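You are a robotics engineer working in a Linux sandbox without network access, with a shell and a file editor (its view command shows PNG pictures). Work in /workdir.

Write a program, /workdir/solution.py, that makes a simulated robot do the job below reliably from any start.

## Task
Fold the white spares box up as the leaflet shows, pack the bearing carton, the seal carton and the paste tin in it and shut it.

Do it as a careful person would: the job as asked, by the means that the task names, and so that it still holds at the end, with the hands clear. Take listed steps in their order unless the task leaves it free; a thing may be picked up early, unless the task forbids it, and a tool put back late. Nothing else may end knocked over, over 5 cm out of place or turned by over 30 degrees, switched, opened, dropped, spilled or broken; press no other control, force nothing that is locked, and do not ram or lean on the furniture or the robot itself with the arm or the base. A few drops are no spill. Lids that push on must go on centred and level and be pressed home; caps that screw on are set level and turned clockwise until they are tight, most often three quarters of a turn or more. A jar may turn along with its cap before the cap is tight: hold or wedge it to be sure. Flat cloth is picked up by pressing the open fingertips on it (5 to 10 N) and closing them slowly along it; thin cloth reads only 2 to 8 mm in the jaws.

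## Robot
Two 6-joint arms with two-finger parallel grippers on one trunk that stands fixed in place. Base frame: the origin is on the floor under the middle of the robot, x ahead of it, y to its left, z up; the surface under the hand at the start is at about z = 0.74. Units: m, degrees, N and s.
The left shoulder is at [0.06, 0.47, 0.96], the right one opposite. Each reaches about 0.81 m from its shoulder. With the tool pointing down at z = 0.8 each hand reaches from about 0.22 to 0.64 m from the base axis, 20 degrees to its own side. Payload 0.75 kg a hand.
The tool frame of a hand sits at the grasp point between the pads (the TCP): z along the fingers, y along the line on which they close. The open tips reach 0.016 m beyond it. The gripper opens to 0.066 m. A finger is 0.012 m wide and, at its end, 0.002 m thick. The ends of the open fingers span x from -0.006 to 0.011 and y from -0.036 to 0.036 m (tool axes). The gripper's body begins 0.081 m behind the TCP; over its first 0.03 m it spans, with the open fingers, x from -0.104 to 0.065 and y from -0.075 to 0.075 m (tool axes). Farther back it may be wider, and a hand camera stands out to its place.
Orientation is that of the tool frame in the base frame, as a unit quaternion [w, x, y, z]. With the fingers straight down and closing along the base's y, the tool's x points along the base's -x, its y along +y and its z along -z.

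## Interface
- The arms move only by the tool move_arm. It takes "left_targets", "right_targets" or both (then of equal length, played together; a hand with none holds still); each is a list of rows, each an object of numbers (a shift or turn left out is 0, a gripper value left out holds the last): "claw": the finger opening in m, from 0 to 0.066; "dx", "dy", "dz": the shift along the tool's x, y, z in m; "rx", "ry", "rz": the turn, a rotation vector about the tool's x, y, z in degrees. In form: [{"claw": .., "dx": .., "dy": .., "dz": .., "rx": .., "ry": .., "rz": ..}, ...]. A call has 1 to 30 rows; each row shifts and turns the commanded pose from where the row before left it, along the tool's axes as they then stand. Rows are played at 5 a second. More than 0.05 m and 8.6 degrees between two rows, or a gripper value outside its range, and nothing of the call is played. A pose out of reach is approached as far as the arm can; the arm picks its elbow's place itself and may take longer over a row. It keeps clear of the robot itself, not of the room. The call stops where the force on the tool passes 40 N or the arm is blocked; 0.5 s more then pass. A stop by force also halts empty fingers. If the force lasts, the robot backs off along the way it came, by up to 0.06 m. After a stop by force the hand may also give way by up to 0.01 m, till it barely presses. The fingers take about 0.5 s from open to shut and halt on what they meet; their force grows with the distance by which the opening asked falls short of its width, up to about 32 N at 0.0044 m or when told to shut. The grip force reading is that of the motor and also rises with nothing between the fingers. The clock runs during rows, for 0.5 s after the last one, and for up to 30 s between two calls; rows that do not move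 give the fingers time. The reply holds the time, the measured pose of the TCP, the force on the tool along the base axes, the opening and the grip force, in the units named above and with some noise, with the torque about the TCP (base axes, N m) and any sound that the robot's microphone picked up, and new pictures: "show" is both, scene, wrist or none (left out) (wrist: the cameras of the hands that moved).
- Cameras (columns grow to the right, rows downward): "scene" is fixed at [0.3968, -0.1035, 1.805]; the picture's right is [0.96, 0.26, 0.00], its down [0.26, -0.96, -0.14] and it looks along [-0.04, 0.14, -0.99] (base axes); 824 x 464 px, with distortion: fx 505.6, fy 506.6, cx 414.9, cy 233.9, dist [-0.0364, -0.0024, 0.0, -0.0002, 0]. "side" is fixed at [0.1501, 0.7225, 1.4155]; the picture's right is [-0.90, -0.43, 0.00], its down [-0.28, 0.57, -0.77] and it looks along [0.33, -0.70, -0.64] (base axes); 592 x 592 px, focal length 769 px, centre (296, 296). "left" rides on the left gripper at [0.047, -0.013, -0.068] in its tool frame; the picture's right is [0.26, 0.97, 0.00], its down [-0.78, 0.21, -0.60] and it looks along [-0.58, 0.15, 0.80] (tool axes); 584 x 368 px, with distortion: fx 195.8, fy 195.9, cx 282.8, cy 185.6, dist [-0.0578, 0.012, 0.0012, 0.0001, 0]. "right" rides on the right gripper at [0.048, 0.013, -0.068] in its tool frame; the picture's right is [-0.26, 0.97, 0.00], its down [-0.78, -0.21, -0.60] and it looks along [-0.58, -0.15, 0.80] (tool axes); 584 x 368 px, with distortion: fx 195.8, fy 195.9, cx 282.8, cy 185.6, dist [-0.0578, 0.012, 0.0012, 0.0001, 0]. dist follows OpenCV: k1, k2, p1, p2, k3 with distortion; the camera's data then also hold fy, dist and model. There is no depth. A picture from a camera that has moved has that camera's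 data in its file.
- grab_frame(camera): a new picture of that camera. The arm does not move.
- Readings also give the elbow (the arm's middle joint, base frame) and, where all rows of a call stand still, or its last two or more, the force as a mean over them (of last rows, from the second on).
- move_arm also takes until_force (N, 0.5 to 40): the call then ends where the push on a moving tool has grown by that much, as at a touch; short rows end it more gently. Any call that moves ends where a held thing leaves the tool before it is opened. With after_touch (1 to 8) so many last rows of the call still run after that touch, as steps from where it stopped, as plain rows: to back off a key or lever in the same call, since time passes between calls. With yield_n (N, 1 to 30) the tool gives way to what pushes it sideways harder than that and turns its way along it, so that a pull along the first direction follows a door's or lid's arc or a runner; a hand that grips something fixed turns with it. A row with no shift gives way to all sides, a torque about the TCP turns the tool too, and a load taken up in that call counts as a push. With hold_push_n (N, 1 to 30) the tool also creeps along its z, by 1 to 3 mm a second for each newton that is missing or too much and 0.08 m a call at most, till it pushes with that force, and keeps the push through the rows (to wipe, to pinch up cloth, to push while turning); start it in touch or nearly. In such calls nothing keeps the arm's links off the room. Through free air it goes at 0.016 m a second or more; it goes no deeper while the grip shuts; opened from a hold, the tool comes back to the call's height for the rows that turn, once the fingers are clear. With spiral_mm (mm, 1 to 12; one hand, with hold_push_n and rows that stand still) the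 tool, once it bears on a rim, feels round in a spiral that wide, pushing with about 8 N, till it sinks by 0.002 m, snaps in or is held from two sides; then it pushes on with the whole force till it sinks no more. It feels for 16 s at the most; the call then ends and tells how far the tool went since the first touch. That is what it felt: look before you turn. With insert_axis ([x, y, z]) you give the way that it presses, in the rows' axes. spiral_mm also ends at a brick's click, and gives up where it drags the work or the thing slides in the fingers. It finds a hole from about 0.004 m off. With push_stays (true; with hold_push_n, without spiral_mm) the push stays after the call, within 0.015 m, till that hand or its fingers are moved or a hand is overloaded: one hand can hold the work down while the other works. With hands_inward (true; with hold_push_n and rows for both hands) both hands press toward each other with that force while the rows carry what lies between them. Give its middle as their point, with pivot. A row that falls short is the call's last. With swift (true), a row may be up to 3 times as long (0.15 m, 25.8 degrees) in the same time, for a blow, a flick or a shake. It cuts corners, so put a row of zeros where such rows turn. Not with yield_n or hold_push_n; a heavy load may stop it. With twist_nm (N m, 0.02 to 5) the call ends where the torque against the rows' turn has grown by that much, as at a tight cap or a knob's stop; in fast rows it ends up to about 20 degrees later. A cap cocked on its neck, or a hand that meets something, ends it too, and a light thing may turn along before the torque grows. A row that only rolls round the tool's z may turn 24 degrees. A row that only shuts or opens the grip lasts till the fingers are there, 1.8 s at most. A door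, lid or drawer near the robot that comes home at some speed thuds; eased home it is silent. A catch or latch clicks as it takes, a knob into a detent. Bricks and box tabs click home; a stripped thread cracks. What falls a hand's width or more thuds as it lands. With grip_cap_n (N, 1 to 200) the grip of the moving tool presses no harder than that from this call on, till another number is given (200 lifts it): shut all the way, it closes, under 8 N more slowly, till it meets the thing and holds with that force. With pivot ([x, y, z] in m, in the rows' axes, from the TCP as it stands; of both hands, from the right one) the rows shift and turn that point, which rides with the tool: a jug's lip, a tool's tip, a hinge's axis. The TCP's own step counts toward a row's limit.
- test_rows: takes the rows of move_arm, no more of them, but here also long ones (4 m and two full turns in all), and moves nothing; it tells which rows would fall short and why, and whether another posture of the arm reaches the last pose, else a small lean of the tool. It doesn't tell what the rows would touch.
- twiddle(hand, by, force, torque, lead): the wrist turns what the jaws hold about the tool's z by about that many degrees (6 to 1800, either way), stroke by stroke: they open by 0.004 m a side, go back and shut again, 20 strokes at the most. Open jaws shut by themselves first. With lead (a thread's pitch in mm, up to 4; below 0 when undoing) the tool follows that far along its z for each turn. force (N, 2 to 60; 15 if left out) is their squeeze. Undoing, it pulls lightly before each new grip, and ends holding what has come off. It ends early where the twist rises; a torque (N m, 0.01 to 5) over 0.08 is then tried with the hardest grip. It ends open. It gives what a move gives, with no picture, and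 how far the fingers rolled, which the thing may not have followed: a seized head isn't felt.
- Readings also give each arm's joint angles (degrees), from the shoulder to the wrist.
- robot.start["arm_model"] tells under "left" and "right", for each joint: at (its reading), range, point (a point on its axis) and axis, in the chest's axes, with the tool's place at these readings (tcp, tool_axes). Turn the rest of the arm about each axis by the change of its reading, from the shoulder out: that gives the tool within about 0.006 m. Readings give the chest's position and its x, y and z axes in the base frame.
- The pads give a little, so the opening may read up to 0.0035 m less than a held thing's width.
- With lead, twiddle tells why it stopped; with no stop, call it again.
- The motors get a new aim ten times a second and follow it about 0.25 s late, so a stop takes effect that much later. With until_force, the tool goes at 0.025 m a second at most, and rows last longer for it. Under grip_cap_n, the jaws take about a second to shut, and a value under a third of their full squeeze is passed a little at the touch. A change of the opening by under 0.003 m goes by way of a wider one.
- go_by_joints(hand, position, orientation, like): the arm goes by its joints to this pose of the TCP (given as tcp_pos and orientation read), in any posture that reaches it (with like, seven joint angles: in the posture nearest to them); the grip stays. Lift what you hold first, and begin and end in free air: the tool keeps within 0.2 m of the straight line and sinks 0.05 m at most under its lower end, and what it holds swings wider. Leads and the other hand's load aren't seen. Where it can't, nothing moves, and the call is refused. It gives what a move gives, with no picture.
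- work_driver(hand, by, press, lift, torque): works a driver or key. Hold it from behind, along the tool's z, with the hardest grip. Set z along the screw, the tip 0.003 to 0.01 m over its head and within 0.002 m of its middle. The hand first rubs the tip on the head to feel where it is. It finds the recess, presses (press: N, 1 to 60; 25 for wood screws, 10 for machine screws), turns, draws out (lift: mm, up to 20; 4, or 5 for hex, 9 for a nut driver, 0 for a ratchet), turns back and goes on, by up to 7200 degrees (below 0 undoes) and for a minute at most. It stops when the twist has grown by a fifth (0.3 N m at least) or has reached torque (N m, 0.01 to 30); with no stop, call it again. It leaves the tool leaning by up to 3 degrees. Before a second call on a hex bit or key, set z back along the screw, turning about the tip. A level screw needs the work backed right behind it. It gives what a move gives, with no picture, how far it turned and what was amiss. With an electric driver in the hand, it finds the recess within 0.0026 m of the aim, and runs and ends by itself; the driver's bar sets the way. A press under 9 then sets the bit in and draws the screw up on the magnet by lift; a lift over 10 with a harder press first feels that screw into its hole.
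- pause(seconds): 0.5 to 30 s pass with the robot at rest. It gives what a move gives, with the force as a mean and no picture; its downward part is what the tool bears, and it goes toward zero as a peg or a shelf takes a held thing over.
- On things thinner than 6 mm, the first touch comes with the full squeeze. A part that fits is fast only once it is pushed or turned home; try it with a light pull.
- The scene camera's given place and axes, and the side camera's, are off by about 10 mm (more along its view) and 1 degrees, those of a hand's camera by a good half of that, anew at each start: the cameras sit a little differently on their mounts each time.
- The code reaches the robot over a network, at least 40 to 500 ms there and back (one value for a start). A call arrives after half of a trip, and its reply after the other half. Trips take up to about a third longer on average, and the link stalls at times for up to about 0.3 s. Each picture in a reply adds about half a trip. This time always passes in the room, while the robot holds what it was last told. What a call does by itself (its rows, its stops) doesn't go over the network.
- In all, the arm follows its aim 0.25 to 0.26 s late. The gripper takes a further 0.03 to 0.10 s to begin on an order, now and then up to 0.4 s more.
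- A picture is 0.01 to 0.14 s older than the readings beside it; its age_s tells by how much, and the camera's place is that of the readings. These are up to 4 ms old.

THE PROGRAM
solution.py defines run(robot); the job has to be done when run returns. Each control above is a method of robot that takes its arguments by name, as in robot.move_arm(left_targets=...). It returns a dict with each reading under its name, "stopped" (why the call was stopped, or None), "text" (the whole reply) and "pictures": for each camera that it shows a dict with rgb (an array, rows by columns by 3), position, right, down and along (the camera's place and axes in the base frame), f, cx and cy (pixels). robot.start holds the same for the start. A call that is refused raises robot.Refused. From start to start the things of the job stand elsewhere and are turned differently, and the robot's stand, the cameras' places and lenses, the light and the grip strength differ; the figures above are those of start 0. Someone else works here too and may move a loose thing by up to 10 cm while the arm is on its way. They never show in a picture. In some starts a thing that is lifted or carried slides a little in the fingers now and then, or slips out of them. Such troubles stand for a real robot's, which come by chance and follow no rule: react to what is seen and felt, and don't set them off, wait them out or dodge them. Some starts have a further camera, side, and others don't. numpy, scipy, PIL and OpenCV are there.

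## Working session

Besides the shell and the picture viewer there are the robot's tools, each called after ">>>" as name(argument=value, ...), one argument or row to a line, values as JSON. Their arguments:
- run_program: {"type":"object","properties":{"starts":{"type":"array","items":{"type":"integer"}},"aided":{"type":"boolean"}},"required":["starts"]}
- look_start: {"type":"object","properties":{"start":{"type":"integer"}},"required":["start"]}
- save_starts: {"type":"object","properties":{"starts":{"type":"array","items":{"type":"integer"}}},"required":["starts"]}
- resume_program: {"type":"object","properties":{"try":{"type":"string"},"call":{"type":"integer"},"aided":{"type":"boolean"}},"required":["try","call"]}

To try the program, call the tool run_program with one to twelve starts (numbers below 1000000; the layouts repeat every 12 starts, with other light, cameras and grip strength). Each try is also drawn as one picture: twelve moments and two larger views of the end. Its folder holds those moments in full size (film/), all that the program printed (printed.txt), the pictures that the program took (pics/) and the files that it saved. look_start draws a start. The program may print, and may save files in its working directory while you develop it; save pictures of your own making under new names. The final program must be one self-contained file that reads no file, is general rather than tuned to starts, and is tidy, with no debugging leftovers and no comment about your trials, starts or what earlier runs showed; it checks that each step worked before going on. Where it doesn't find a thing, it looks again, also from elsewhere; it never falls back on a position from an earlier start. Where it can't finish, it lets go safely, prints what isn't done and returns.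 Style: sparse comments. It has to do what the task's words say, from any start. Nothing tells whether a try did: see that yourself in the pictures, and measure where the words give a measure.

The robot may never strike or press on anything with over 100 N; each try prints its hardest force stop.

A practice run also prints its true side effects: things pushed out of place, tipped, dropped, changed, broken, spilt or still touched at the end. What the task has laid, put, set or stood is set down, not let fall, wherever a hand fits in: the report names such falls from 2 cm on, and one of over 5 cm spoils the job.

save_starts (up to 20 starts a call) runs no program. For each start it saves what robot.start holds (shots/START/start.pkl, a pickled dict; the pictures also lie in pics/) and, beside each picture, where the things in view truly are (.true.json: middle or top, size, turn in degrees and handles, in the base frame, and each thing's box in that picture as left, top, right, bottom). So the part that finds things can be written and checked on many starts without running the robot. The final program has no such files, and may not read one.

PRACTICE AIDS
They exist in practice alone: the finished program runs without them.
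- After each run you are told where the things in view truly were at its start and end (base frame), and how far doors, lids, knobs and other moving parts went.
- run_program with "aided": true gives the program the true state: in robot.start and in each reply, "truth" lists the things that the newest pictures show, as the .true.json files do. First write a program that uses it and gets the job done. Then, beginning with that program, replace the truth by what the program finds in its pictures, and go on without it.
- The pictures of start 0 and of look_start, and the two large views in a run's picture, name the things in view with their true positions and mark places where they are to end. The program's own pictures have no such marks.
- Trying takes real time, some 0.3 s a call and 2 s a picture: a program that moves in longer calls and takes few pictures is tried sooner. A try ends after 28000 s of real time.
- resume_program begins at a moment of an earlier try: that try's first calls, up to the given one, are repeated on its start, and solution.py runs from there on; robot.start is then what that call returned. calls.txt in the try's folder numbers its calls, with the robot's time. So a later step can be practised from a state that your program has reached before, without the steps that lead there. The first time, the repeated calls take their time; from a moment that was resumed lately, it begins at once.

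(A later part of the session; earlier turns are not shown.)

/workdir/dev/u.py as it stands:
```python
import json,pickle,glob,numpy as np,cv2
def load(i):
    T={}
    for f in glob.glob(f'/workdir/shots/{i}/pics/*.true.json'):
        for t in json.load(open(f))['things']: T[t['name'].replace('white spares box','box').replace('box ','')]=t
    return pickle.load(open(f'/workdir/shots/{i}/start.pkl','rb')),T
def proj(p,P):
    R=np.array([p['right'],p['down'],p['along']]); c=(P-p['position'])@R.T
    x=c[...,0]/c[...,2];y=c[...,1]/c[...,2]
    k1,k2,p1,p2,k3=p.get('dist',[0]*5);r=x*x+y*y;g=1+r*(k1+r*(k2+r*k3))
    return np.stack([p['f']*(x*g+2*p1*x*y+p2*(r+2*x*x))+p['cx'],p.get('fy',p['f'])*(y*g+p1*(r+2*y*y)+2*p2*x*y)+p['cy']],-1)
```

```bash
cd /workdir; cat src/f_fold.py src/j_job.py; cat solution.py; cat dev/h.py
```

```text
# ---------------------------------------------------------------- folding

FLAP = {'side': 50.5, 'wing': 41.9, 'tuck': 42.5, 'inner': 51.5}
ALONG = {'side+': (-60, -30, 0, 30, 60), 'side-': (-60, -30, 0, 30, 60), 'wing-': (-10, 15, 40),
         'wing+': (10, -15, -40), 'tuck': (-45, 0, 45), 'inner': (-12, 0, 12)}
HALF = CARD / MM / 2
LEANS = range(-40, 41, 10)


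def heading(degrees):
    return np.array([np.cos(np.radians(degrees)), np.sin(np.radians(degrees))])


def outside(radius, angle):
    """A point on a flap's outer face, in the cross section of its crease."""
    return radius * heading(angle) + HALF * heading(angle - 90)


def moment(angle, rest):
    return .0058 * np.clip(angle - rest, 0, 9 + .4 * angle)


class Section(NamedTuple):
    """A cross section of a crease, and how a hand stands in it. Lengths in mm, outward and up from the crease."""
    hinge: np.ndarray
    along: float
    lean: float
    roll: float

    @property
    def cost(self):
        return .3 * abs(self.lean) + .015 * self.lean ** 2 + .05 * abs(self.along)

    def step(self, point, tilt, opening=0, finger=0, push=(0, 0)):
        """The inner (-1) or outer (1) fingertip at the point, the hand tilted in over the parent panel."""
        R = self.hinge[:3, :3]
        hand = rot('y', -np.radians(tilt)) @ rot('x', np.radians(self.lean)) @ axes(-UP, [self.roll, 0, 0])
        at = carry(self.hinge, np.array([point[0], self.along, point[1]]) * MM)
        return corner(R @ hand, opening * MM, finger * self.roll, at)._replace(push=R @ [push[0], 0, push[1]])


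def span(length, foot, tilt, angle):
    """The opening at which the outer finger meets a flap while the inner one stands `foot` inside the crease."""
    inner = np.array([-foot, HALF + 2 * heading(tilt)[1]])
    if angle - tilt > 85:
        return (HALF - inner @ heading(angle - 90)) / heading(angle - tilt)[1]
    return (outside(length, angle) - inner) @ heading(tilt - 5)


def pinch_path(length, rest, top, goal):
    """Where the inner finger stands, and the tilts, openings and angles of a flap that is pinched and tilted up."""
    first = -3.2 if rest < 35 else 5
    foot = min(8 if rest < 1 else 44, 62 - span(length, 0, first, rest))
    tilts = np.linspace(first, top, 5)
    across = length * heading(rest - first)[1] + foot * (heading(tilts)[1] - heading(first)[1])
    angles = tilts + np.degrees(np.arcsin(np.minimum(across / length, .93)))
    last = goal if rest > 55 else top + 84 if angles[-1] - top > 40 else angles[-1]
    return foot, [(t, span(length, foot, t, a), a) for t, a in zip(np.r_[tilts, top], np.r_[angles, last])]


def stroke_steps(section, length, rest, goal, tilt):
    """The outer finger's pad hooks a flap's edge and takes it up; then its tip lays it over."""
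    def at(angle, back=(0, 0)):
        bite = min(np.interp(angle, [100, 150], [14, 9]), outside(length, angle)[1] - 1)
        point = outside(length - 1.5, angle) - bite * heading(max(angle, 85 + tilt)) + back
        extra = np.interp(angle, [135, 160], [0, .35])
        force = (.85 * moment(angle, rest) + extra) / ((length - bite * (angle > 90)) * MM)
        push = force * (heading(angle + 90) if angle > 90 else heading(180) / heading(angle)[1])
        return section.step(point, tilt, np.interp(angle, [80, 150], [66, 16]), 1, push)

    return [at(rest, (7, 25)), at(rest, (7, 0))] + [at(a) for a in np.linspace(rest, goal, 13)]


class Folder(Planner):
    def hinge(self, name):
        H = on_table(self.place) @ crease(name)
        return H @ pose(p=[-.00325, 0, 0]) if name == 'inner' else H

    def rest(self, name):
        return self.angles.get(name, 0) + (self.angles.get('top', 0) if name == 'inner' else 0)

    def sections(self, name, alongs=None):
        return [Section(self.hinge(name), *way) for way in product(alongs or ALONG[name], LEANS, (1, -1))]

    def pinch(self, name, goal=172):
        """One finger holds the blank down beside the crease, the other takes the flap up by its edge."""
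        length, rest, plans = FLAP[name.strip('+-')], self.rest(name), []
        flat = rest < 4
        for top in (40, 33, 26) if rest > 55 else (33, 26) if flat else (47, 40, 33, 26):
            foot, path = pinch_path(length, rest, top, goal)
            plans += [Plan(s.cost - top, [s.step((-foot, HALF), t, o, -1) for t, o, _ in path], (s, foot, path))
                      for s in self.sections(name)]
        plan, _ = self.choose(name, plans, self.card(family(name)))
        arm, (section, foot, path) = plan.arm, plan.detail
        self.trace(name, arm, section[1:], foot, path[-1])

        def at(tilt, opening, up=-1, force=17, inward=0):
            return section.step((-foot, HALF + up), tilt, opening, -1, (-inward, -force))

        def nip(tilt, opening, squeeze=8 if flat else 5):
            return at(tilt, opening, force=force, inward=4).opened((opening - squeeze) * MM)

        first, width, _ = path[0]
        wide, force = min(66, width + 4), 17
        self.travel(arm, at(first, wide, 12 + length * heading(rest)[1], 0))
        self.peek(arm)
        self.move(arm, [at(first, wide, force=0), at(first, wide)], pace=.005)
        self.move(arm, [nip(first, width).pressing(17)] * 4 + [nip(first, width)] * 2, grip_cap_n=12 if flat else 7)
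        self.trace(name, arm)
        for k in range(4):
            (t0, o0, _), (t1, o1, _) = path[k:k + 2]
            force -= np.clip(norm(arm.force) - 28, 0, 3)
            n = int(max((t1 - t0) / (1 if flat else 2), (o0 - o1) / 2)) + 1
            self.move(arm, [nip(t, o) for t, o in np.linspace((t0, o0), (t1, o1), n + 1)[1:]])
            self.trace(name, arm)
        top, last, _ = path[-1]
        if last < path[-2][1] - 3:
            self.move(arm, [nip(top, o, 2.5) for o in np.arange(last, arm.opening / MM, 3.05)[::-1]], grip_cap_n=200)
            self.trace(name, arm)
        self.move(arm, [at(top, o, 0, 11, 2).opened((o - 3) * MM) for o in np.arange(arm.opening / MM, 66, 3.05)]
                  + [at(top, 66, 3, 0), at(min(top, 15), 66, 8, 0)], grip_cap_n=200)
        self.move(arm, [at(5, 66, 65, 0)])
        self.park(arm)

    def stroke(self, name, goal):
        """Lays a side over, so far that it springs back to upright, while the other hand holds the floor."""
        length, rest = FLAP['side'], self.rest(name)
        plans = [Plan(s.cost + abs(tilt), stroke_steps(s, length, rest, goal, tilt), (s, tilt))
                 for s in self.sections(name) for tilt in (0, -12)]
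        away = -np.sign(PANELS[name][1][0])
        spots = [(away * x, y, .1 * x) for x in (0, 40) for y in (-60, 0, 60)]
        plan, hold = self.choose(name, plans, self.card(family(name)), spots, self.card(**{name: 150}))
        arm, steps = plan.arm, plan.steps
        self.trace(name, arm, plan.detail[0][1:], plan.detail[1], hold.detail)
        self.press(hold, 16)
        self.travel(arm, steps[0])
        self.peek(arm)
        for k in range(1, 15, 2):
            self.glide(arm, steps[k:k + 2], pace=.005)
            self.trace(name, arm)
        for _ in range(4):
            short = arm.tip[2, 3] - arm.step.pose[2, 3]
            if short < .001 or norm(arm.force) > 31:
                break
            self.move(arm, [arm.step._replace(push=arm.step.push - min(5, 1 + short / MM) * UP)])
            self.trace(name, arm)
        self.move(arm, [s.pressing(0) for s in steps[:6:-1] + [steps[7].raised(.04)]], pace=.01)
        self.park(arm)
        self.release(hold.arm)
        self.park(hold.arm)

    def ear_steps(self, name, R, goal=152):
        side, steps = PANELS[name][0], []
        rest = self.rest(name)
        for angle in np.linspace(rest - 30, goal, 13):
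            give = moment(angle, rest) * 43 * min(0, heading(angle)[0])
            ear = folded(self.place, {side: self.rest(side) + give, name: angle})[name] @ crease(name)
            point = ear[:3, 3] + .034 * ear[:3, 0] - .006 * ear[:3, 2]
            steps.append(corner(R, 0., 0, np.r_[point[:2], TABLE + .028]))
        return [steps[0].raised(.04)] + steps

    def fold_ear(self, name):
        """Sweeps an ear round with shut fingers while the other hand holds the blank."""
        plans = [Plan(lean + .02 * lean ** 2, self.ear_steps(name, aim(azimuth, lean, azimuth + roll)), (azimuth, lean, roll))
                 for azimuth, lean in [(0, 0)] + list(product((-60, -20, 20, 60), (10, 20, 30))) for roll in (-60, 0, 60)]
        end = -np.sign(PANELS[name][1][1])
        spots = [(x, end * y, .1 * y) for x in (-40, 40) for y in (40, 110)]
        plan, hold = self.choose(name, plans, self.card(), spots)
        self.trace(name, plan.arm, plan.detail, hold.detail)
        self.press(hold, 14)
        self.travel(plan.arm, plan.steps[0])
        self.peek(plan.arm)
        for k in (1, 6, 11):
            self.move(plan.arm, plan.steps[k:k + 5], pace=.007)
            self.trace(name, plan.arm)
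        self.move(plan.arm, plan.steps[-2:-7:-1] + [plan.steps[-6].raised(.045)], pace=.012)
        self.park(plan.arm)
        self.release(hold.arm)
        self.park(hold.arm)

    def roll_front(self):
        """Raises the front wall from below, rolls the inner wall over the ears and nips it till its tabs click."""
        def steps(s):
            under = [s.step((116, 30), -36)] + [s.step(r * heading(a) + [HALF, 0], tilt, push=f * heading(a + 90)) for r, a, tilt, f in (
                (114, -.5, -36, 0), (101, 0, -36, 0), (92, 15, -38, 1), (78, 32, -44, 2), (58, 48, -48, 3), (42, 62, -48, 4), (38, 75, -48, 6), (38, 88, -48, 7))]
            over = [s.step(point, tilt, opening, -1, push) for point, tilt, opening, push in (
                ((1.5, 52), -48, 20, (-5, 0)), ((-8, 66), -50, 32, (-5, 0)), ((-24, 69), -50, 41, (-5, -2)),
                ((-35, 58), -28, 42, (-4, -4)), ((-39, 40), -5, 41, (-3, -6)), ((-31, 26), 0, 33, (-2, -5)),
                ((-21, 20), 0, 23, (-2, -3)), ((-8, 18), 0, 9.3, (-2, -2)))]
            return under + over

        plans = [Plan(s.cost, steps(s), s) for s in self.sections('front', (-15, 0, 15))]
        swept = self.card(front=90, top=45, inner=45)
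        spots = [(x, y, -.3 * y) for x in (-55, -25, 25, 55) for y in (-40, -20, 0)]
        plan, hold = self.choose('front wall', plans, self.card(family('front')), spots, swept, 13)
        arm = plan.arm
        self.trace('front', arm, plan.detail[1:], hold.detail)
        self.press(hold, 17)
        self.travel(arm, plan.steps[0])
        self.peek(arm)
        for k in range(1, 17, 2):
            if k == 13:
                self.release(hold.arm)
                self.park(hold.arm)
            self.glide(arm, plan.steps[k:k + 2])
            self.trace('front', arm, full=True)
        self.grip(arm, 0)
        self.trace('front', arm, full=True)
        self.move(arm, [arm.step.pressing(0).opened(.03)] * 3 + [arm.step.pressing(0).opened(.03).raised(.06)])
        self.park(arm)

    def slide(self, name, place):
        """Takes the blank to another place by a side that stands up."""
        motions = [blend(on_table(self.place), on_table(place), s) @ inv(on_table(self.place)) for s in np.linspace(0, 1, 7)]
        rest, plans = self.rest(name), []
        for s in self.sections(name):
            step = s.step(35 * heading(rest), (rest - 90) / 2)
            plans.append(Plan(s.cost, [step._replace(pose=M @ step.pose) for M in motions], s))
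        plan, _ = self.choose(name, plans, [])
        arm, first, last = plan.arm, plan.steps[0], plan.steps[-1]
        self.trace(name, arm, plan.detail[1:])
        self.travel(arm, first.opened(.04))
        self.glide(arm, [first, first, first.raised(.002)])
        self.move(arm, [s.raised(.002) for s in plan.steps], pace=.006, degrees=2)
        self.trace(name, arm)
        self.move(arm, [last] + [last.opened(.04)] * 3)
        self.park(arm)


# ---------------------------------------------------------------- the job

class Job(Folder):
    def scene(self):
        picture = self.look('scene')
        picture.pose = self.scene_pose
        return picture

    def survey(self):
        for arm in self.arms:
            self.jump(arm, parked(arm.hand))
        picture = self.look('scene')
        place, score = find_blank(picture)
        self.place, share = fit_blank(picture, place, (8, 6, 4, 4))
        B = on_table(self.place)
        self.scene_pose, _ = fit_camera(picture, carry(B, EDGE_POINTS), EDGE_ALONG @ B[:3, :3].T, picture.given,
                                        (6, 4, 2, 2), (.012, .012))
        print('blank', self.place, score, share)

    def calibrate(self, arm):
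        B = on_table(self.place)
        points, along = carry(B, EDGE_POINTS), EDGE_ALONG @ B[:3, :3].T
        s = SIDE[arm.hand]
        spots = {'left': [(0, 120, 130, 10, 0, -50), (90, 110, 50, 15, 40, 0), (-70, 110, 60, 20, -50, -90), (-60, -60, 50, 40, 0, -130),
                          (80, -60, 50, 40, 0, 30), (60, 60, 70, 30, -30, 100), (-30, 150, 40, 5, 0, 40)],
                 'right': [(0, -150, 130, 10, 0, -50), (90, -260, 50, 15, 40, 0), (-70, -250, 60, 20, -50, -90), (-60, 60, 50, 40, 0, -130),
                           (80, 60, 50, 40, 0, 30), (80, -110, 60, 25, -40, 100), (-60, -110, 40, 5, 0, 40)]}[arm.hand]
        views, finger_views = [], []
        for x, y, z, lean, skew, roll in spots:
            p = carry(B, np.array([x, y, z]) * MM)
            out = p - shoulder(arm.hand)
            azimuth = np.degrees(np.arctan2(out[1], out[0]))
            choices = [pose(aim(azimuth + s * skew, more, s * (roll + skew)), p) for more in range(lean, 51, 5)]
            choices = [T for T in choices if arm.reaches(T) and arm.joints(T)[2] > .7]
            if not choices:
                continue
            self.swing(arm, arm.joints(pose(p=[0, 0, .03]) @ choices[0]), WIDE)
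            self.move(arm, [Step(choices[0], WIDE)] * 3)
            picture = self.look(arm.hand)
            if arm.mount is None:
                arm.mount = inv(forward(arm.hand, arm.q) @ TIP) @ picture.given
            wide = (30, 20, 12) if len(views) < 3 else (14,)
            _, fingers = fit_camera(picture, *finger_edges(arm.opening), arm.eye(), wide + (8, 4, 2), (.01, .01), True)
            _, found = fit_camera(picture, points, along, arm.tip @ arm.eye(), wide + (8, 5, 3, 2))
            if len(fingers[0]) > 30:
                finger_views.append((picture, fingers))
            if len(found[0]) > 60:
                views.append((picture, arm.q, found))
                e = fit_arm(arm, views, finger_views)
            print(arm.hand, len(fingers[0]), len(found[0]), round(e, 2))
            self.move(arm, [arm.step.raised(.03)])
        print(np.degrees(arm.errors[:9]).round(2), (arm.errors[9:15] * 1e3).round(1), np.degrees(arm.errors[15:18]).round(2), (arm.errors[18:] * 1e3).round(1))
import sys; sys.path.insert(0,'/workdir/dev')
from h import *
def run(robot):
    j=restore(robot,'005_start4/cal')
    for h in j.arms: j.jump(h,parked(h.hand))
    j.locate()
    def up(name,to):
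        for k in range(5):
            if j.rest(name)>to: return
            j.pinch(name);j.locate()
        assert j.rest(name)>to
    up('side+',11);up('side-',58)
    j.slide('side-',np.array([.372,-.04,0]));j.locate()
    save(j,'slid')
    for name in ('side+','side-'):
        j.stroke(name,161);j.locate()
    save(j,'sides')
    assert min(j.rest('side+'),j.rest('side-'))>75
    for name in ('front ear+','front ear-','back ear+','back ear-'):
        j.fold_ear(name);j.locate()
    save(j,'ears')
    up('inner',6)
    save(j,'lip')
    j.roll_front();j.locate()
    save(j,'front')
"""dev harness: loads src, counts calls, checkpoints"""
import glob,pickle,os,time
for _f in sorted(glob.glob('/workdir/src/*.py')): exec(compile(open(_f).read(),_f,'exec'))
np.set_printoptions(precision=1,suppress=True,linewidth=170)
class Spy:
    def __init__(s,r): s.r=r;s.start=r.start;s.Refused=r.Refused;s.n=0;s.truth={};s.t=0;s.fresh=set()
    def __getattr__(s,k):
        f=getattr(s.r,k)
        def g(**a):
            s.n+=1;r=f(**a);s.t=r.get('t',s.t)
            if r.get('truth'): s.fresh=set()
            for t in r.get('truth') or []:
                n=t['name'].replace('white spares box','box').replace('box ','');s.truth[n]=t;s.fresh.add(n)
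            for l in r['text'].split('\n'):
                if not l.startswith(('t:','left_','right_','chest','taken','stops so')) and 'allow a turn' not in l: print('   [%d] %s'%(s.n,l[:200]))
            s.bad=s.__dict__.get('bad',0)+('out of reach' in r['text'])
            assert s.bad<4
            return r
        return g
def save(job,name):
    d={k:v for k,v in job.__dict__.items() if k not in('robot','reply')}
    pickle.dump((d,job.robot.n,job.robot.truth),open(name+'.ck','wb'));print('CHECKPOINT',name,'call',job.robot.n,'t',job.robot.t)
def restore(robot,path):
    job=Job(Spy(robot));d,n,tr=pickle.load(open('/workdir/runs/'+path+'.ck','rb'));job.__dict__.update(d);job.robot.n=n;job.robot.truth=tr;job.note(robot.start)
    for a in job.arms: a.__dict__.setdefault('step',Step(a.__dict__.get('goal'),a.claw))
    job.__dict__.setdefault('angles',{})
    if 'off' not in job.__dict__: job.off=on_table(job.place)@inv(on_table(raw_place(job)))
    return job
SHORT={'right side':'Sn','left side':'Sf','right front ear':'Efn','left front ear':'Eff','right back ear':'Ebn','left back ear':'Ebf','front wall':'F','wall top':'T','inner wall':'I','back wall':'B','lid':'L','right lid wing':'Wn','left lid wing':'Wf','lid flap':'K'}
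def tell(job,tag='',arm=None):
    T=job.robot.truth;b=T.get('box');s=''
    if b: s='box %d,%d,%d %d t%s '%(*np.round(np.array(b['centre'])*1e3-[0,0,740]),b['yaw']%360-180,b['tilt'])+' '.join('%s%s=%.1f'%(v,'' if k in job.robot.fresh else '?',T[k]['now']) for k,v in SHORT.items() if k in T and abs(T[k]['now'])>1.5)
    if arm:
        Bi=inv(on_table(job.place));s+=' | tip %s err %s op %.1f g %.0f F %s'%(carry(Bi,arm.tip[:3,3])*1e3,Bi[:3,:3]@(arm.tip-arm.step.pose)[:3,3]*1e3,arm.opening*1e3,job.reply[arm.hand+'_gripper_force'],arm.force.round())
    print(job.robot.n,tag,s)
import sys
if os.path.basename(os.path.dirname(os.getcwd()))=='runs': sys.stdout=open('log.txt','w',buffering=1)
def flap_pose(j,arm,hinge,out,sgn):
    """returns f(u,z,tilt,claw,which): finger A (inner) tip at u,z ; tilt>0 leans hand inward"""
    B=on_table(j.place);o=np.array([*out,0.]);H=np.array([*hinge,0.])*MM
    def f(u,z,tilt,claw,which=-1,along=0,lean=0):
        t=np.radians(tilt);y=o*np.cos(t)+np.array([0,0,np.sin(t)]);zz=o*np.sin(t)-np.array([0,0,np.cos(t)])
        a=np.cross([0,0,1],o);l=np.radians(lean);zz=zz*np.cos(l)+a*np.sin(l)
        p=H+o*u*MM+[0,0,z*MM]-which*y*claw*MM/2+a*along*MM
        return (B@pose(axes(zz,y*sgn),p),claw*MM)
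    return f
_note=Body.note
def note(self,reply):
    r=_note(self,reply)
    if os.path.basename(os.path.dirname(os.getcwd()))=='runs':
        with open('joints.txt','a') as f:
            for a in self.arms:
                if a.command is not None: print(getattr(self.robot,'n',0),SIDE[a.hand],*inverse(a.hand,a.command),*a.q,*a.force,*reply[a.hand+'_moment'],*a.way,file=f)
    return r
Body.note=note

NAMES={'right side':'side-','left side':'side+','right front ear':'front ear-','left front ear':'front ear+','right back ear':'back ear-','left back ear':'back ear+','front wall':'front','wall top':'top','inner wall':'inner','back wall':'back','lid':'lid','right lid wing':'wing-','left lid wing':'wing+','lid flap':'tuck'}
def raw_place(job):
    T=job.robot.truth;b=T['box'];x0=np.r_[b['centre'][:2],np.radians(b['yaw']%360-180)]
    ks=[k for k in('right side','left side','front wall','back wall') if k in job.robot.fresh or not job.robot.fresh]
    P=np.array([crease(NAMES[k])[:3,3] for k in ks]+[[0,0,0]]);Q=np.array([T[k]['pivot'] for k in ks]+[b['centre']])
    return least_squares(lambda x:np.r_[(carry(on_table(x),P)-Q)[:,:2].ravel(),(x[2]-x0[2])*.06],x0).x
def cheat(job):
    B=job.off@on_table(raw_place(job));job.place=np.r_[B[:2,3],np.arctan2(B[1,0],B[0,0])]
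    job.angles={v:job.robot.truth[k]['now'] for k,v in NAMES.items() if k in job.robot.truth}
def _trace(j,name,arm,*more,full=False):
    T=j.robot.truth;A={v:T[k]['now'] for k,v in NAMES.items() if k in T}
    if more: print('\n%d'%j.robot.n,name,arm.hand,*[np.round(np.array(m,float)).astype(int) for m in more],end=': ');return
    e=on_table(j.place)[:3,:3].T@(arm.tip-arm.step.pose)[:3,3]*1e3
    if full: j.look('side');print();tell(j,'',arm);return
    print('%.0f o%.0f e%d,%d,%d F%.0f |'%(A.get(name,0)+(A.get('top',0) if name=='inner' else 0),arm.opening*1e3,*e.round(),norm(arm.force)),end=' ')
def _locate(j):
    p=j.place.copy();j.look('scene');cheat(j);print('-> shift',(j.place-p)*[1e3,1e3,57],end=' ');tell(j)
Job.trace=_trace;Job.peek=lambda j,arm:j.look(arm.hand);Job.locate=_locate
Job.furniture=[(pose(p=[.74,-.15,.85]),np.array([.1,.25,.15]))]
```

```bash
cd /workdir; cat src/c_see.py; cat dev/l dev/mont.py dev/dry.py dev/ed.py; cat runs/024_start4/log.txt | grep . | cut -c1-400
```

```text
# ---------------------------------------------------------------- pictures

class Picture:
    def __init__(self, data):
        self.rgb = np.asarray(data['rgb'])
        u, _, v = np.linalg.svd(np.array([data['right'], data['down'], data['along']], float).T)
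        self.given = self.pose = pose(u @ v, data['position'])
        self.focal = np.array([data['f'], data.get('fy', data['f'])])
        self.centre = np.array([data['cx'], data['cy']])
        self.dist = np.array(data.get('dist', np.zeros(5)), float)
        self.soft = cv2.GaussianBlur(self.rgb.astype(np.float32), (0, 0), .7)
        value = self.soft.max(2)
        dark = (value < .33 * np.percentile(value, 95)).astype(np.uint8)
        self.dark = cv2.dilate(cv2.morphologyEx(dark, cv2.MORPH_OPEN, np.ones((7, 7))), np.ones((9, 9)))

    def project(self, points, camera=None):
        T = self.pose if camera is None else camera
        c = (points - T[:3, 3]) @ T[:3, :3]
        depth = np.maximum(c[..., 2], np.hypot(c[..., 0], c[..., 1]) / 3 + 1e-6)
        x, y = c[..., 0] / depth, c[..., 1] / depth
        k1, k2, p1, p2, k3 = self.dist
        r = np.minimum(x * x + y * y, 4)
        g = 1 + r * (k1 + r * (k2 + r * k3))
        bent = [x * g + 2 * p1 * x * y + p2 * (r + 2 * x * x), y * g + p1 * (r + 2 * y * y) + 2 * p2 * x * y]
        return np.stack(bent, -1) * self.focal + self.centre

    def shows(self, uv, margin=4):
        return np.all((uv > margin) & (uv < np.array(self.rgb.shape[1::-1]) - 1 - margin), -1)

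    def edges(self, points, along, reach, camera=None, of_fingers=False):
        """Seeks, across model edges, the step from light on the right hand to dark on the left."""
        uv = self.project(points, camera)
        t = unit(self.project(points + 1e-5 * along, camera) - uv + 1e-12)
        index = np.flatnonzero(self.shows(uv))
        uv, n = uv[index], np.c_[t[index, 1], -t[index, 0]]
        s = np.arange(-reach - 1, reach + 1.01, .5)
        line = (uv[:, None] + s[:, None] * n[:, None]).T[::-1]
        v = map_coordinates(self.soft[..., 2], line, order=1, mode='nearest').T
        fall = v[:, :-2] - v[:, 2:]
        if not of_fingers:
            fall *= map_coordinates(self.dark, line, order=0, cval=1).T[:, 1:-1] == 0
        s, rows = s[1:-1], np.arange(len(index))
        k = np.argmax(fall * np.exp(-.5 * (s / reach) ** 2), 1).clip(1, len(s) - 2)
        before, peak, after = fall[rows, k - 1], fall[rows, k], fall[rows, k + 1]
        shift = s[k] + .5 * np.clip(.5 * (before - after) / np.minimum(before - 2 * peak + after, -1e-6), -1, 1)
        good = (peak > 8) & (before > 0) & (after > 0)
        return index[good], (uv + shift[:, None] * n)[good], n[good]

    def from_above(self, xs, ys, z):
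        X, Y = np.meshgrid(xs, ys)
        uv = self.project(np.stack([X, Y, np.full_like(X, z)], -1)).astype(np.float32)
        return cv2.remap(self.soft, uv[..., 0], uv[..., 1], cv2.INTER_LINEAR)


# The box frame: origin under the middle of the floor, y toward the front wall, z up; figures in mm.
OUTLINE = [(0, 187.3), (30, 187.3), (32, 190.3), (62, 190.3), (64, 187.3), (80.5, 187.3), (83.3, 139),
           (83.3, 132.5), (86.5, 132.5), (86.5, 78.5), (89.2, 78.5), (89.2, 137), (125, 137), (135, 117),
           (135, 78.5), (137, 78.5), (137, -78.5), (135, -78.5), (135, -117), (125, -137), (89.2, -137),
           (89.2, -78.5), (86.5, -78.5), (86.5, -133), (82.7, -133), (82.7, -138.2), (94.7, -142.5),
           (106.2, -153.6), (116.8, -170), (124.6, -185.5), (124.6, -262.2), (82.7, -278.5), (82.7, -285.5),
           (77.2, -285.5), (65.4, -328), (0, -328)]
SLOT = [(29, 72.2), (65, 72.2), (65, 76.4), (29, 76.4)]
FINGER_EDGES = [((9.9, 13.1, -25), (5, 2.2, 0)), ((5, 0, 0), (-4.7, 0, 0)), ((-4.7, 0, 0), (-21.2, 4.6, -45))]


def blank_edges():
    points, along = [], []
    for line in (OUTLINE, SLOT):
        for a, b in zip(np.array(line[:-1], float), np.array(line[1:], float)):
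            length = norm(b - a)
            if length > 5.5:
                for s in np.linspace(2, length - 2, max(2, int(length / 4))) / length:
                    for m in (1, -1):
                        points.append(np.r_[(a + s * (b - a)) * [m, 1] * MM, CARD])
                        along.append(np.r_[(b - a) / length * [1, m], 0])
    return np.array(points), np.array(along)


def finger_edges(opening):
    points, along = [], []
    for m in (1, -1):
        for a, b in np.array(FINGER_EDGES) * MM:
            for s in np.linspace(.15, .85, 8):
                points.append((a + s * (b - a) + [0, opening / 2, 0]) * [1, m, 1])
                along.append(unit(b - a) * [m, 1, m])
    return np.array(points), np.array(along)


EDGE_POINTS, EDGE_ALONG = blank_edges()


def fit_camera(picture, points, along, camera, reaches, slack=(.1, .02), of_fingers=False):
    """Moves a camera till the model's edges lie on the picture's. Gives it and the matches that fit."""
    x, slack = np.zeros(6), np.repeat(slack, 3)
    for reach in reaches:
        index, uv, n = picture.edges(points, along, reach, camera @ nudge(x), of_fingers)

        def misfit(x):
            across = ((picture.project(points[index], camera @ nudge(x)) - uv) * n).sum(1)
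            return np.r_[across, x / slack * reach / 2]

        x = least_squares(misfit, x, loss='cauchy', f_scale=reach / 5, x_scale=slack, max_nfev=15).x
    good = np.abs(misfit(x)[:-6]) < 1
    return camera @ nudge(x), (points[index[good]], uv[good], n[good])


def find_blank(picture):
    """Place (x, y, yaw) of the flat blank, sought over the whole table, and how well it matches."""
    cell = .004
    xs, ys = np.arange(-.2, 1.1, cell), np.arange(-.95, .8, cell)
    view = picture.from_above(xs, ys, TABLE)
    pale = np.log(view[..., 2] + 20)
    lit = cv2.erode((view.max(2) > .4 * np.percentile(view.max(2), 97)).astype(np.uint8), np.ones((5, 5)))

    def slopes(image):
        image = cv2.GaussianBlur(image, (0, 0), 1.2)
        return np.dstack([cv2.Sobel(image, cv2.CV_32F, 1, 0), cv2.Sobel(image, cv2.CV_32F, 0, 1)])

    seen = slopes(pale) * lit[..., None]
    seen /= norm(seen, axis=2, keepdims=True) + .25
    half = np.array(OUTLINE) + [0, 70]
    shape = np.r_[half, half[::-1] * [-1, 1]] * MM / cell
    best = (-1, None)
    for yaw in np.radians(np.arange(-180, 180, 2.5)):
        R = rot('z', yaw)[:2, :2]
        drawn = cv2.fillPoly(np.zeros((145, 145), np.uint8), [np.int32((shape @ R.T + 72) * 16)], 1, shift=4)
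        pattern = slopes(drawn.astype(np.float32))
        match = cv2.matchTemplate(seen, pattern, cv2.TM_CCORR) / norm(pattern, axis=2).sum()
        _, score, _, (i, j) = cv2.minMaxLoc(match)
        if score > best[0]:
            best = (score, np.r_[[xs[i + 72], ys[j + 72]] + R @ [0, .07], yaw])
    return best[1], best[0]


def fit_blank(picture, place, reaches=(6, 4, 2, 2)):
    for reach in reaches:
        B = on_table(place)
        index, uv, n = picture.edges(carry(B, EDGE_POINTS), EDGE_ALONG @ B[:3, :3].T, reach)
        if len(index) < 20:
            return place, 0

        def misfit(x):
            return ((picture.project(carry(on_table(x), EDGE_POINTS[index])) - uv) * n).sum(1)

        place = least_squares(misfit, place, loss='cauchy', f_scale=reach / 4, x_scale=[.1, .1, 1]).x
    return place, (np.abs(misfit(place)) < 1).sum() / len(EDGE_POINTS)


def fit_arm(arm, views, finger_views):
    """Joint zeros, base, tip and camera mount that explain all that the hand's camera saw."""
    spread = np.r_[np.radians([.7, .7, .7, 2, 2, 3, .5, .5, .7]), .015, .015, .006, [.001] * 3,
                   np.radians([.5] * 3), [.004] * 3]

    def misfit(x):
        errors = x * spread
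        eye, parts = arm.eye(errors), [x * .6]
        for picture, q, (points, uv, n) in views:
            across = ((picture.project(points, arm.true(q, errors) @ eye) - uv) * n).sum(1) - .2
            parts.append(across * np.sqrt(12 / len(points)))
        for picture, (points, uv, n) in finger_views:
            parts.append(((picture.project(points, eye) - uv) * n).sum(1) / np.sqrt(len(finger_views)))
        return np.concatenate(parts)

    fit = least_squares(misfit, arm.errors / spread, loss='soft_l1', max_nfev=20)
    arm.errors = fit.x * spread
    return np.sqrt(2 * fit.cost / (12 * len(views) + 48))


#!/bin/bash
# last n logs
for d in $(ls -dt /workdir/runs/* | sort | tail -${1:-1}); do echo "== $d"; sed "s/tip \[[^]]*\]//" $d/log.txt; done; date
"""mont.py run cam1,cam2 cols width [first last]"""
import sys,glob,cv2,numpy as np,os
d=sorted(glob.glob('/workdir/runs/*'))[-1] if sys.argv[1]=='-' else glob.glob('/workdir/runs/*'+sys.argv[1])[0]
cams=sys.argv[2].split(',');cols=int(sys.argv[3]);W=int(sys.argv[4])
fs=[f for f in sorted(glob.glob(d+'/pics/*.png'),key=lambda f:int(os.path.basename(f).split('_')[0])) if f[:-4].split('_')[-1] in cams]
if len(sys.argv)>5: fs=eval('fs[%s]'%sys.argv[5]) if ':' in sys.argv[5] else [fs[int(k)] for k in sys.argv[5].split(',')]
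ims=[]
for f in fs:
    im=cv2.imread(f)
    if os.environ.get('CROP') and f[:-4].split('_')[-1] in('side','scene'):
        a,b,c,e=map(int,os.environ['CROP'].split(','));im=im[b:e,a:c]
    im=cv2.resize(im,(W,W*im.shape[0]//im.shape[1]),interpolation=cv2.INTER_CUBIC if W>im.shape[1] else cv2.INTER_AREA)
    cv2.putText(im,os.path.basename(f)[:-4],(3,14),0,.5,(0,0,255),1);ims.append(im)
H=max(i.shape[0] for i in ims);ims=[np.pad(i,((0,H-i.shape[0]),(0,0),(0,0))) for i in ims]
while len(ims)%cols: ims.append(ims[0]*0)
cv2.imwrite('/workdir/my/a.png',np.vstack([np.hstack(ims[k:k+cols]) for k in range(0,len(ims),cols)]));print(len(fs))
"""dry run of solution.py on a kinematic stub"""
import sys,runpy,json,glob
sys.path.insert(0,'/workdir/dev')
from h import *
from u import load
class Fake:
    Refused=RuntimeError
    def __init__(s,i):
        s.s,_=load(i);s.truth=[t for f in glob.glob(f'/workdir/shots/{i}/pics/*.true.json') for t in json.load(open(f))['things']]
        s.T={h:forward(h,parked(h)) for h in SIDE};s.q={h:parked(h) for h in SIDE};s.c={h:WIDE for h in SIDE};s.t=0;s.start=s.reply()
    def reply(s):
        r=dict(t=s.t,text='t:',stopped=None,truth=s.truth,pictures=s.s['pictures'])
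        for h in SIDE:
            q=s.q[h];d=np.degrees(q);d[[0,3,5]]*=-SIDE[h]
            r.update({h+'_orientation':[1,0,0,0],h+'_joint angles':np.insert(d,2,0),h+'_tcp_pos':forward(h,q)[:3,3],h+'_opening':s.c[h],h+'_contact_force':[0,0,0],h+'_moment':[0,0,0],h+'_gripper_force':0})
        return r
    def follow(s,h):
        c=inverse(h,s.T[h]);m,w=drag(c);s.q[h]=np.clip(s.q[h],c+m-w,c+m+w)
    def move_arm(s,**k):
        for h in SIDE:
            for w in k.get(h+'_targets',[]):
                s.T[h]=s.T[h]@pose(turn(np.radians([w.get(a,0) for a in('rx','ry','rz')])),[w.get(a,0) for a in('dx','dy','dz')]);s.c[h]=w.get('claw',s.c[h]);s.t+=.2;s.follow(h)
        return s.reply()
    def go_by_joints(s,hand,position,orientation,like):
        s.T[hand]=pose(Rotation.from_quat(np.roll(orientation,-1)).as_matrix(),position);s.follow(hand);return s.reply()
    def grab_frame(s,camera): return s.reply()
    def pause(s,seconds): return s.reply()
def fake(fn,f):
    old=getattr(Job,fn)
    def g(j,*a): old(j,*a);f(j,*a)
    setattr(Job,fn,g)
Job.locate=lambda j:None
fake('pinch',lambda j,n:j.angles.update({n:{0:5,5:30,30:70}.get(j.angles.get(n,0),70)}))
fake('stroke',lambda j,n,g:j.angles.update({n:88,**{e:-40 for e in family(n)[1:]}}))
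fake('fold_ear',lambda j,n:j.angles.update({n:82}))
fake('roll_front',lambda j:j.angles.update(front=90,top=90,inner=90))
fake('slide',lambda j,n,p:setattr(j,'place',p))
import io,contextlib
b=io.StringIO()
try:
    with contextlib.redirect_stdout(b): runpy.run_path('/workdir/solution.py')['run'](Fake(int(sys.argv[1]) if len(sys.argv)>1 else 4))
finally: print('\n'.join(b.getvalue().split('\n')[-int(os.environ.get('N',4)):]))
import glob
def sub(f,a,b,n=1):
    f=glob.glob('/workdir/src/'+f+'*')[0] if '/' not in f else '/workdir/'+f
    s=open(f).read();assert s.count(a)>=1,(f,a);assert n==0 or s.count(a)==n,(f,a,s.count(a));open(f,'w').write(s.replace(a,b))
def cut(f,a,b,new):
    f=glob.glob('/workdir/src/'+f+'*')[0] if '/' not in f else '/workdir/'+f
    s=open(f).read();i=s.index(a);k=s.index(b,i+1) if b else len(s);open(f,'w').write(s[:i]+new+s[k:])
-> shift [-0.4 -0.   0.1] 65  box 407,-38,1 12 t0 
65 side+ left [ 60 -20   1] 8 [33 55 42]: 0 o58 e2,1,1 F32 | 9 o58 e0,2,0 F24 | 19 o56 e0,3,0 F24 | 29 o55 e0,3,0 F22 | 39 o53 e1,2,1 F18 | -> shift [-2. -0.  1.] 80  box 405,-38,1 13 t0 Sf?=14.5
80 side- right [30  0 -1] 8 [33 55 42]: 0 o55 e-3,0,1 F24 | 9 o55 e-1,1,0 F26 | 19 o54 e1,1,0 F27 | 28 o54 e2,2,0 F29 | 38 o53 e3,3,0 F29 | -> shift [5. 3. 0.] 95  box 410,-35,1 13 t0 Sn?=13.8 Sf?=14.5
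95 side- right [60  0 -1] 14 [40 53 70]: 14 o60 e-2,0,1 F27 | 26 o58 e0,1,0 F27 | 15 o55 e4,1,0 F25 | 15 o53 e4,2,-1 F24 | 15 o49 e5,2,-1 F27 | -> shift [5. 3. 0.] 110  box 415,-32,1 13 t0 Sn?=14.7 Sf?=14.5
110 side- right [ 60 -10  -1] 15 [40 52 71]: 15 o60 e-3,-1,1 F27 | 27 o59 e0,0,0 F25 | 40 o57 e2,0,0 F27 | 53 o55 e3,1,0 F28 | 66 o52 e4,2,1 F32 | -> shift [12.8  5.1  0.8] 125  box 428,-27,1 14 t0 Sn?=29.8 Sf?=14.5
125 side- left [-60  20  -1] 21 [ 40  18 124]: 30 o63 e-2,1,1 F20 | 54 o54 e1,2,0 F24 | 70 o49 e1,2,0 F29 | 88 o42 e3,1,-1 F27 | 107 o33 e4,-1,-1 F28 | 132 o14 e2,-1,0 F31 | -> shift [ 3.9 -1.1  0.8] 141  box 432,-28,2 15 t0 Sn?=68.5 Sf?=14.5
141 side- right [0 0 1]: 78 o2 e0,-1,0 F6 | -> shift [-34.6 -21.8 -14.5] 150  box 397,-50,2 0 t0 Sn?=68.5 Sf?=14.5
CHECKPOINT slid call 150 t 281.0
150 side+ right [-60  10   1] 0 [-40  60   8 -90  45]: 16 o66 e2,0,1 F19 | 32 o66 e3,-3,0 F19 | 54 o66 e3,-6,0 F18 | 82 o61 e1,-3,2 F15 | 113 o44 e-7,-2,-1 F15 | 135 o26 e-6,-2,0 F14 | 146 o17 e-2,-2,7 F29 | 152 o18 e-5,-2,4 F25 | 161 o19 e-8,-2,-1 F24 | -> shift [-4.9 -1.1 -2.9] 176  box 392,-51,1 -3 t0 Sn?=68.3 Sf?=85.9 Eff?=-37.8 Ebf?=-37.8
176 side- left [-60   0   1] 0 [  0 -60  22  60  45]: 68 o66 e-1,0,-1 F15 | 84 o66 e0,0,-1 F15 | 104 o53 e3,0,-1 F17 | 119 o42 e4,1,-1 F17 | 135 o31 e5,1,-1 F17 | 143 o20 e4,0,2 F23 | 154 o18 e4,0,5 F30 | 161 o18 e6,1,-1 F24 | -> shift [ 0.7 -1.  -0.3] 199  box 393,-52,1 -3 t0 Sn?=87.0 Sf?=85.8 Efn?=-37.9 Eff?=-37.7 Ebn=-37.9 Ebf=-37.7
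CHECKPOINT sides call 199 t 381.0
199 front ear+ left [-60  20   0] [-40 -40   8  90 -45]: 9 o0 e1,0,-1 F18 | 65 o0 e12,12,2 F17 | 166 o0 e0,3,-2 F20 | -> shift [ 0.1 -2.  -0.9] 219  box 393,-54,2 -4 t0 Sn?=86.9 Sf?=82.3 Efn?=-37.9 Eff?=84.7 Ebn=-37.9 Ebf=-37.7
219 front ear- left [0 0 0] [ 40 -40  22  30  90]: 5 o0 e-1,-2,1 F11 | -5 o0 e-4,0,1 F20 | -12 o0 e0,0,0 F15 | -> shift [ 2.2 -1.6 -1.7] 237  box 395,-55,1 -6 t0 Sn?=87.1 Sf?=84.8 Efn?=-2.7 Eff?=84.6 Ebn=-37.6 Ebf=-37.8
237 back ear+ right [0 0 0] [-40  40  22 -30   0]: 9 o0 e2,1,2 F15 | 114 o0 e3,-3,1 F14 | 160 o0 e-1,0,-1 F15 | -> shift [ 0.   0.5 -0. ] 255  box 395,-55,2 -6 t0 Sn?=87.1 Sf?=69.1 Efn?=-2.7 Eff?=84.6 Ebn=-37.6 Ebf=81.9
255 back ear- right [ 0  0 60] [-40 110   8 -30 -45]: 14 o0 e-1,3,1 F9 | 24 o0 e-1,-7,-1 F22 | 5 o0 e0,0,0 F11 | -> shift [13.7  9.3  6.7] 273  box 409,-46,2 1 t0 Sn?=87.3 Sf?=69.2 Efn?=-3.1 Eff?=84.4 Ebn=4.7 Ebf?=81.8
CHECKPOINT ears call 273 t 539.1
273 inner left [12  0 -1] 11 [26 59 37]: 2 o60 e-1,2,0 F26 | 9 o60 e0,1,0 F28 | 18 o59 e0,-1,0 F24 | 26 o59 e1,-2,0 F29 | 34 o58 e1,-3,-1 F31 | -> shift [ 1.  -4.5 -0. ] 290  box 410,-50,2 1 t0 Sn?=87.3 Sf?=69.2 Efn?=-3.1 Eff?=84.4 Ebn=4.7 Ebf?=81.8 I?=3.1
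290 inner left [  0 -10  -1] 11 [26 59 39]: 4 o60 e-1,4,0 F23 | 12 o60 e-1,2,0 F28 | 20 o59 e0,1,-1 F29 | 28 o58 e1,-1,-1 F27 | 36 o58 e1,-2,-1 F28 | -> shift [ 3.3 -3.5  0.3] 307  box 413,-54,2 1 t0 Sn?=87.3 Sf?=69.2 Efn?=-3.2 Eff?=84.4 Ebn=4.7 Ebf?=81.7 I?=5.1
307 inner left [ 12 -10  -1] 11 [26 59 41]: 6 o62 e-1,3,1 F25 | 14 o61 e-1,1,0 F28 | 23 o60 e-1,-1,0 F29 | 31 o60 e0,-1,0 F29 | 40 o59 e1,-4,0 F29 | -> shift [ 2.9 -4.5  0.8] 324  box 416,-58,2 2 t0 Sn?=87.2 Sf?=69.2 Efn?=-3.2 Eff?=84.4 Ebn=4.6 Ebf?=81.7 I?=7.2
CHECKPOINT lip call 324 t 651.0
324 front left [15  0  1] [  55    0   22   60 -135]: 
332  box 416,-58,1 2 t0 Sn=87.2 Sf=69.2 Efn=-3.2 Eff=84.4 Ebn=4.6 Ebf=81.7 I=7.2 | tip [-13.7 185.6   0.7] err [ 1.3  1.7 -0.7] op 0.0 g 15 F [-9.  7.  5.]
334  box 416,-60,1 2 t0 Sn=87.2 Sf=69.2 Efn=-3.2 Eff=84.4 Ebn=4.6 Ebf=81.7 F=2.6 T=18.7 I=53.9 | tip [-12.6 149.6  46.2] err [2.4 0.5 3.5] op 0.0 g 15 F [-2.  6. -4.]
336  box 416,-60,1 2 t0 Sn=87.2 Sf=69.2 Efn=-3.2 Eff=84.4 Ebn=4.6 Ebf=81.7 T=4.9 I=53.2 | tip [-16.4  96.8  44.2] err [-1.4 -5.8  5.7] op 0.0 g 15 F [-8.  6.  4.]
338  box 416,-60,1 2 t0 Sn=87.2 Sf=69.2 Efn=-3.2 Eff=84.4 Ebn=4.6 Ebf=81.7 T=4.9 I=53.2 | tip [-19.9  75.8  45. ] err [-4.9 -8.5  5.6] op 0.0 g 15 F [-8.  7.  4.]
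340  box 416,-60,1 2 t0 Sn=87.2 Sf=69.2 Efn=-3.2 Eff=84.4 Ebn=4.6 Ebf=81.7 T=4.9 I=53.2 | tip [-19.3  79.3  56. ] err [-4.3 -4.5  0.8] op 32.4 g 0 F [ 7. -6. -6.]
342  box 416,-60,1 2 t0 Sn=87.2 Sf=69.2 Efn=-3.2 Eff=84.3 Ebn=4.6 Ebf=81.7 T=4.9 I=53.1 | tip [-20.5  62.7  45. ] err [-5.5 -2.4 -4.5] op 41.4 g 0 F [-9. 10.  2.]
348  box 416,-60,1 2 t0 Sn=87.2 Sf=69.2 Efn=-3.2 Eff=84.3 Ebn=4.6 Ebf=81.7 T=4.9 I=53.1 | tip [-18.4  67.8  19.3] err [-3.4  0.8 -8.1] op 33.6 g 0 F [-12.  16.   2.]
350  box 416,-60,1 2 t0 Sn=87.2 Sf=69.2 Efn=-3.2 Eff=84.3 Ebn=4.6 Ebf=81.7 T=4.9 I=53.1 | tip [-17.3  75.4  16.1] err [-2.3 -2.8 -3.3] op 9.9 g 0 F [ 12. -17.  -4.]
352  box 416,-60,1 2 t0 Sn=87.2 Sf=69.2 Efn=-3.2 Eff=84.3 Ebn=4.6 Ebf=81.7 T=4.9 I=53.1 | tip [-16.4  75.9  16.4] err [-1.4 -2.2 -3. ] op 0.0 g 16 F [ 10. -14.  -4.]
-> shift [-0.3 -2.  -0.3] 357  box 416,-60,1 2 t0 Sn?=87.2 Sf?=69.2 Efn?=-3.2 Eff?=84.3 Ebn=4.6 Ebf?=81.7 T?=4.9 I?=53.1
CHECKPOINT front call 357 t 708.3
```

View /workdir/start0/pics/000_side.png

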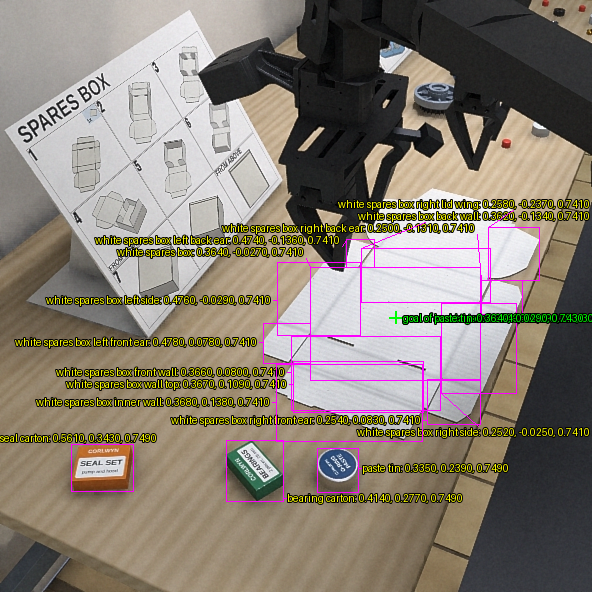

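View /workdir/start0/pics/000_scene.png

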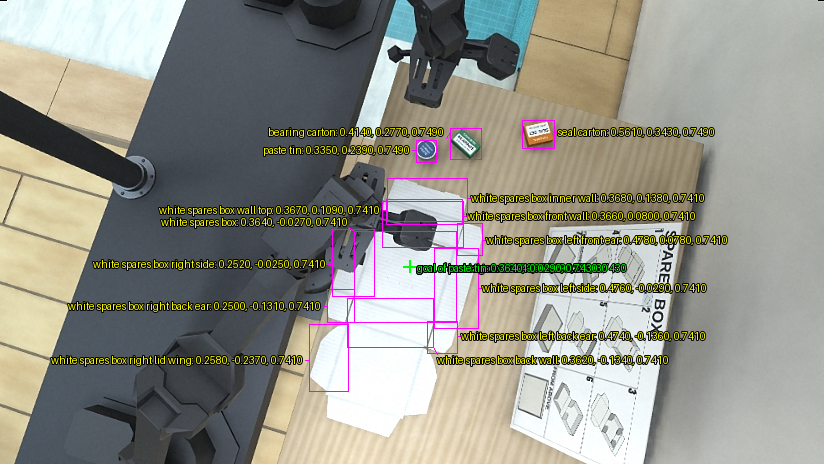

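```bash
cd /workdir; ls runs/024_start4 runs/024_start4/film; ls runs/024_start4/pics | grep png | tr '\n' ' '
```

```text
runs/024_start4:
calls.txt
ears.ck
film
film.png
front.ck
joints.txt
lip.ck
log.txt
pics
printed.txt
sides.ck
slid.ck
solution.py

runs/024_start4/film:
00_102s.png
01_117s.png
02_143s.png
03_198s.png
04_228s.png
05_275s.png
06_335s.png
07_381s.png
08_454s.png
09_568s.png
10_650s.png
11_709s.png
080_scene.png 083_scene.png 087_left.png 102_scene.png 105_right.png 120_scene.png 123_right.png 138_scene.png 141_right.png 155_scene.png 158_left.png 173_scene.png 183_scene.png 191_right.png 212_scene.png 218_left.png 237_scene.png 244_left.png 259_scene.png 265_left.png 278_scene.png 284_right.png 297_scene.png 303_right.png 316_scene.png 320_left.png 334_scene.png 338_left.png 352_scene.png 356_left.png 370_scene.png 376_left.png 378_side.png 380_side.png 382_side.png 384_side.png 386_side.png 388_side.png 395_side.png 397_side.png 399_side.png 404_scene.png 
```

```bash
cd /workdir; python3 - <<'E'
import cv2,numpy as np
d='runs/024_start4/pics/'
ims=[cv2.imread(d+f) for f in ('244_left.png','265_left.png','284_right.png','303_right.png')]
a=np.vstack([np.hstack(ims[:2]),np.hstack(ims[2:])])
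s=[cv2.resize(cv2.imread(d+f)[130:500,:584],(584,370)) for f in('378_side.png','380_side.png')]
cv2.imwrite('my/a.png',np.vstack([a,np.hstack(s)]))
E
```

```text
(no output)
```

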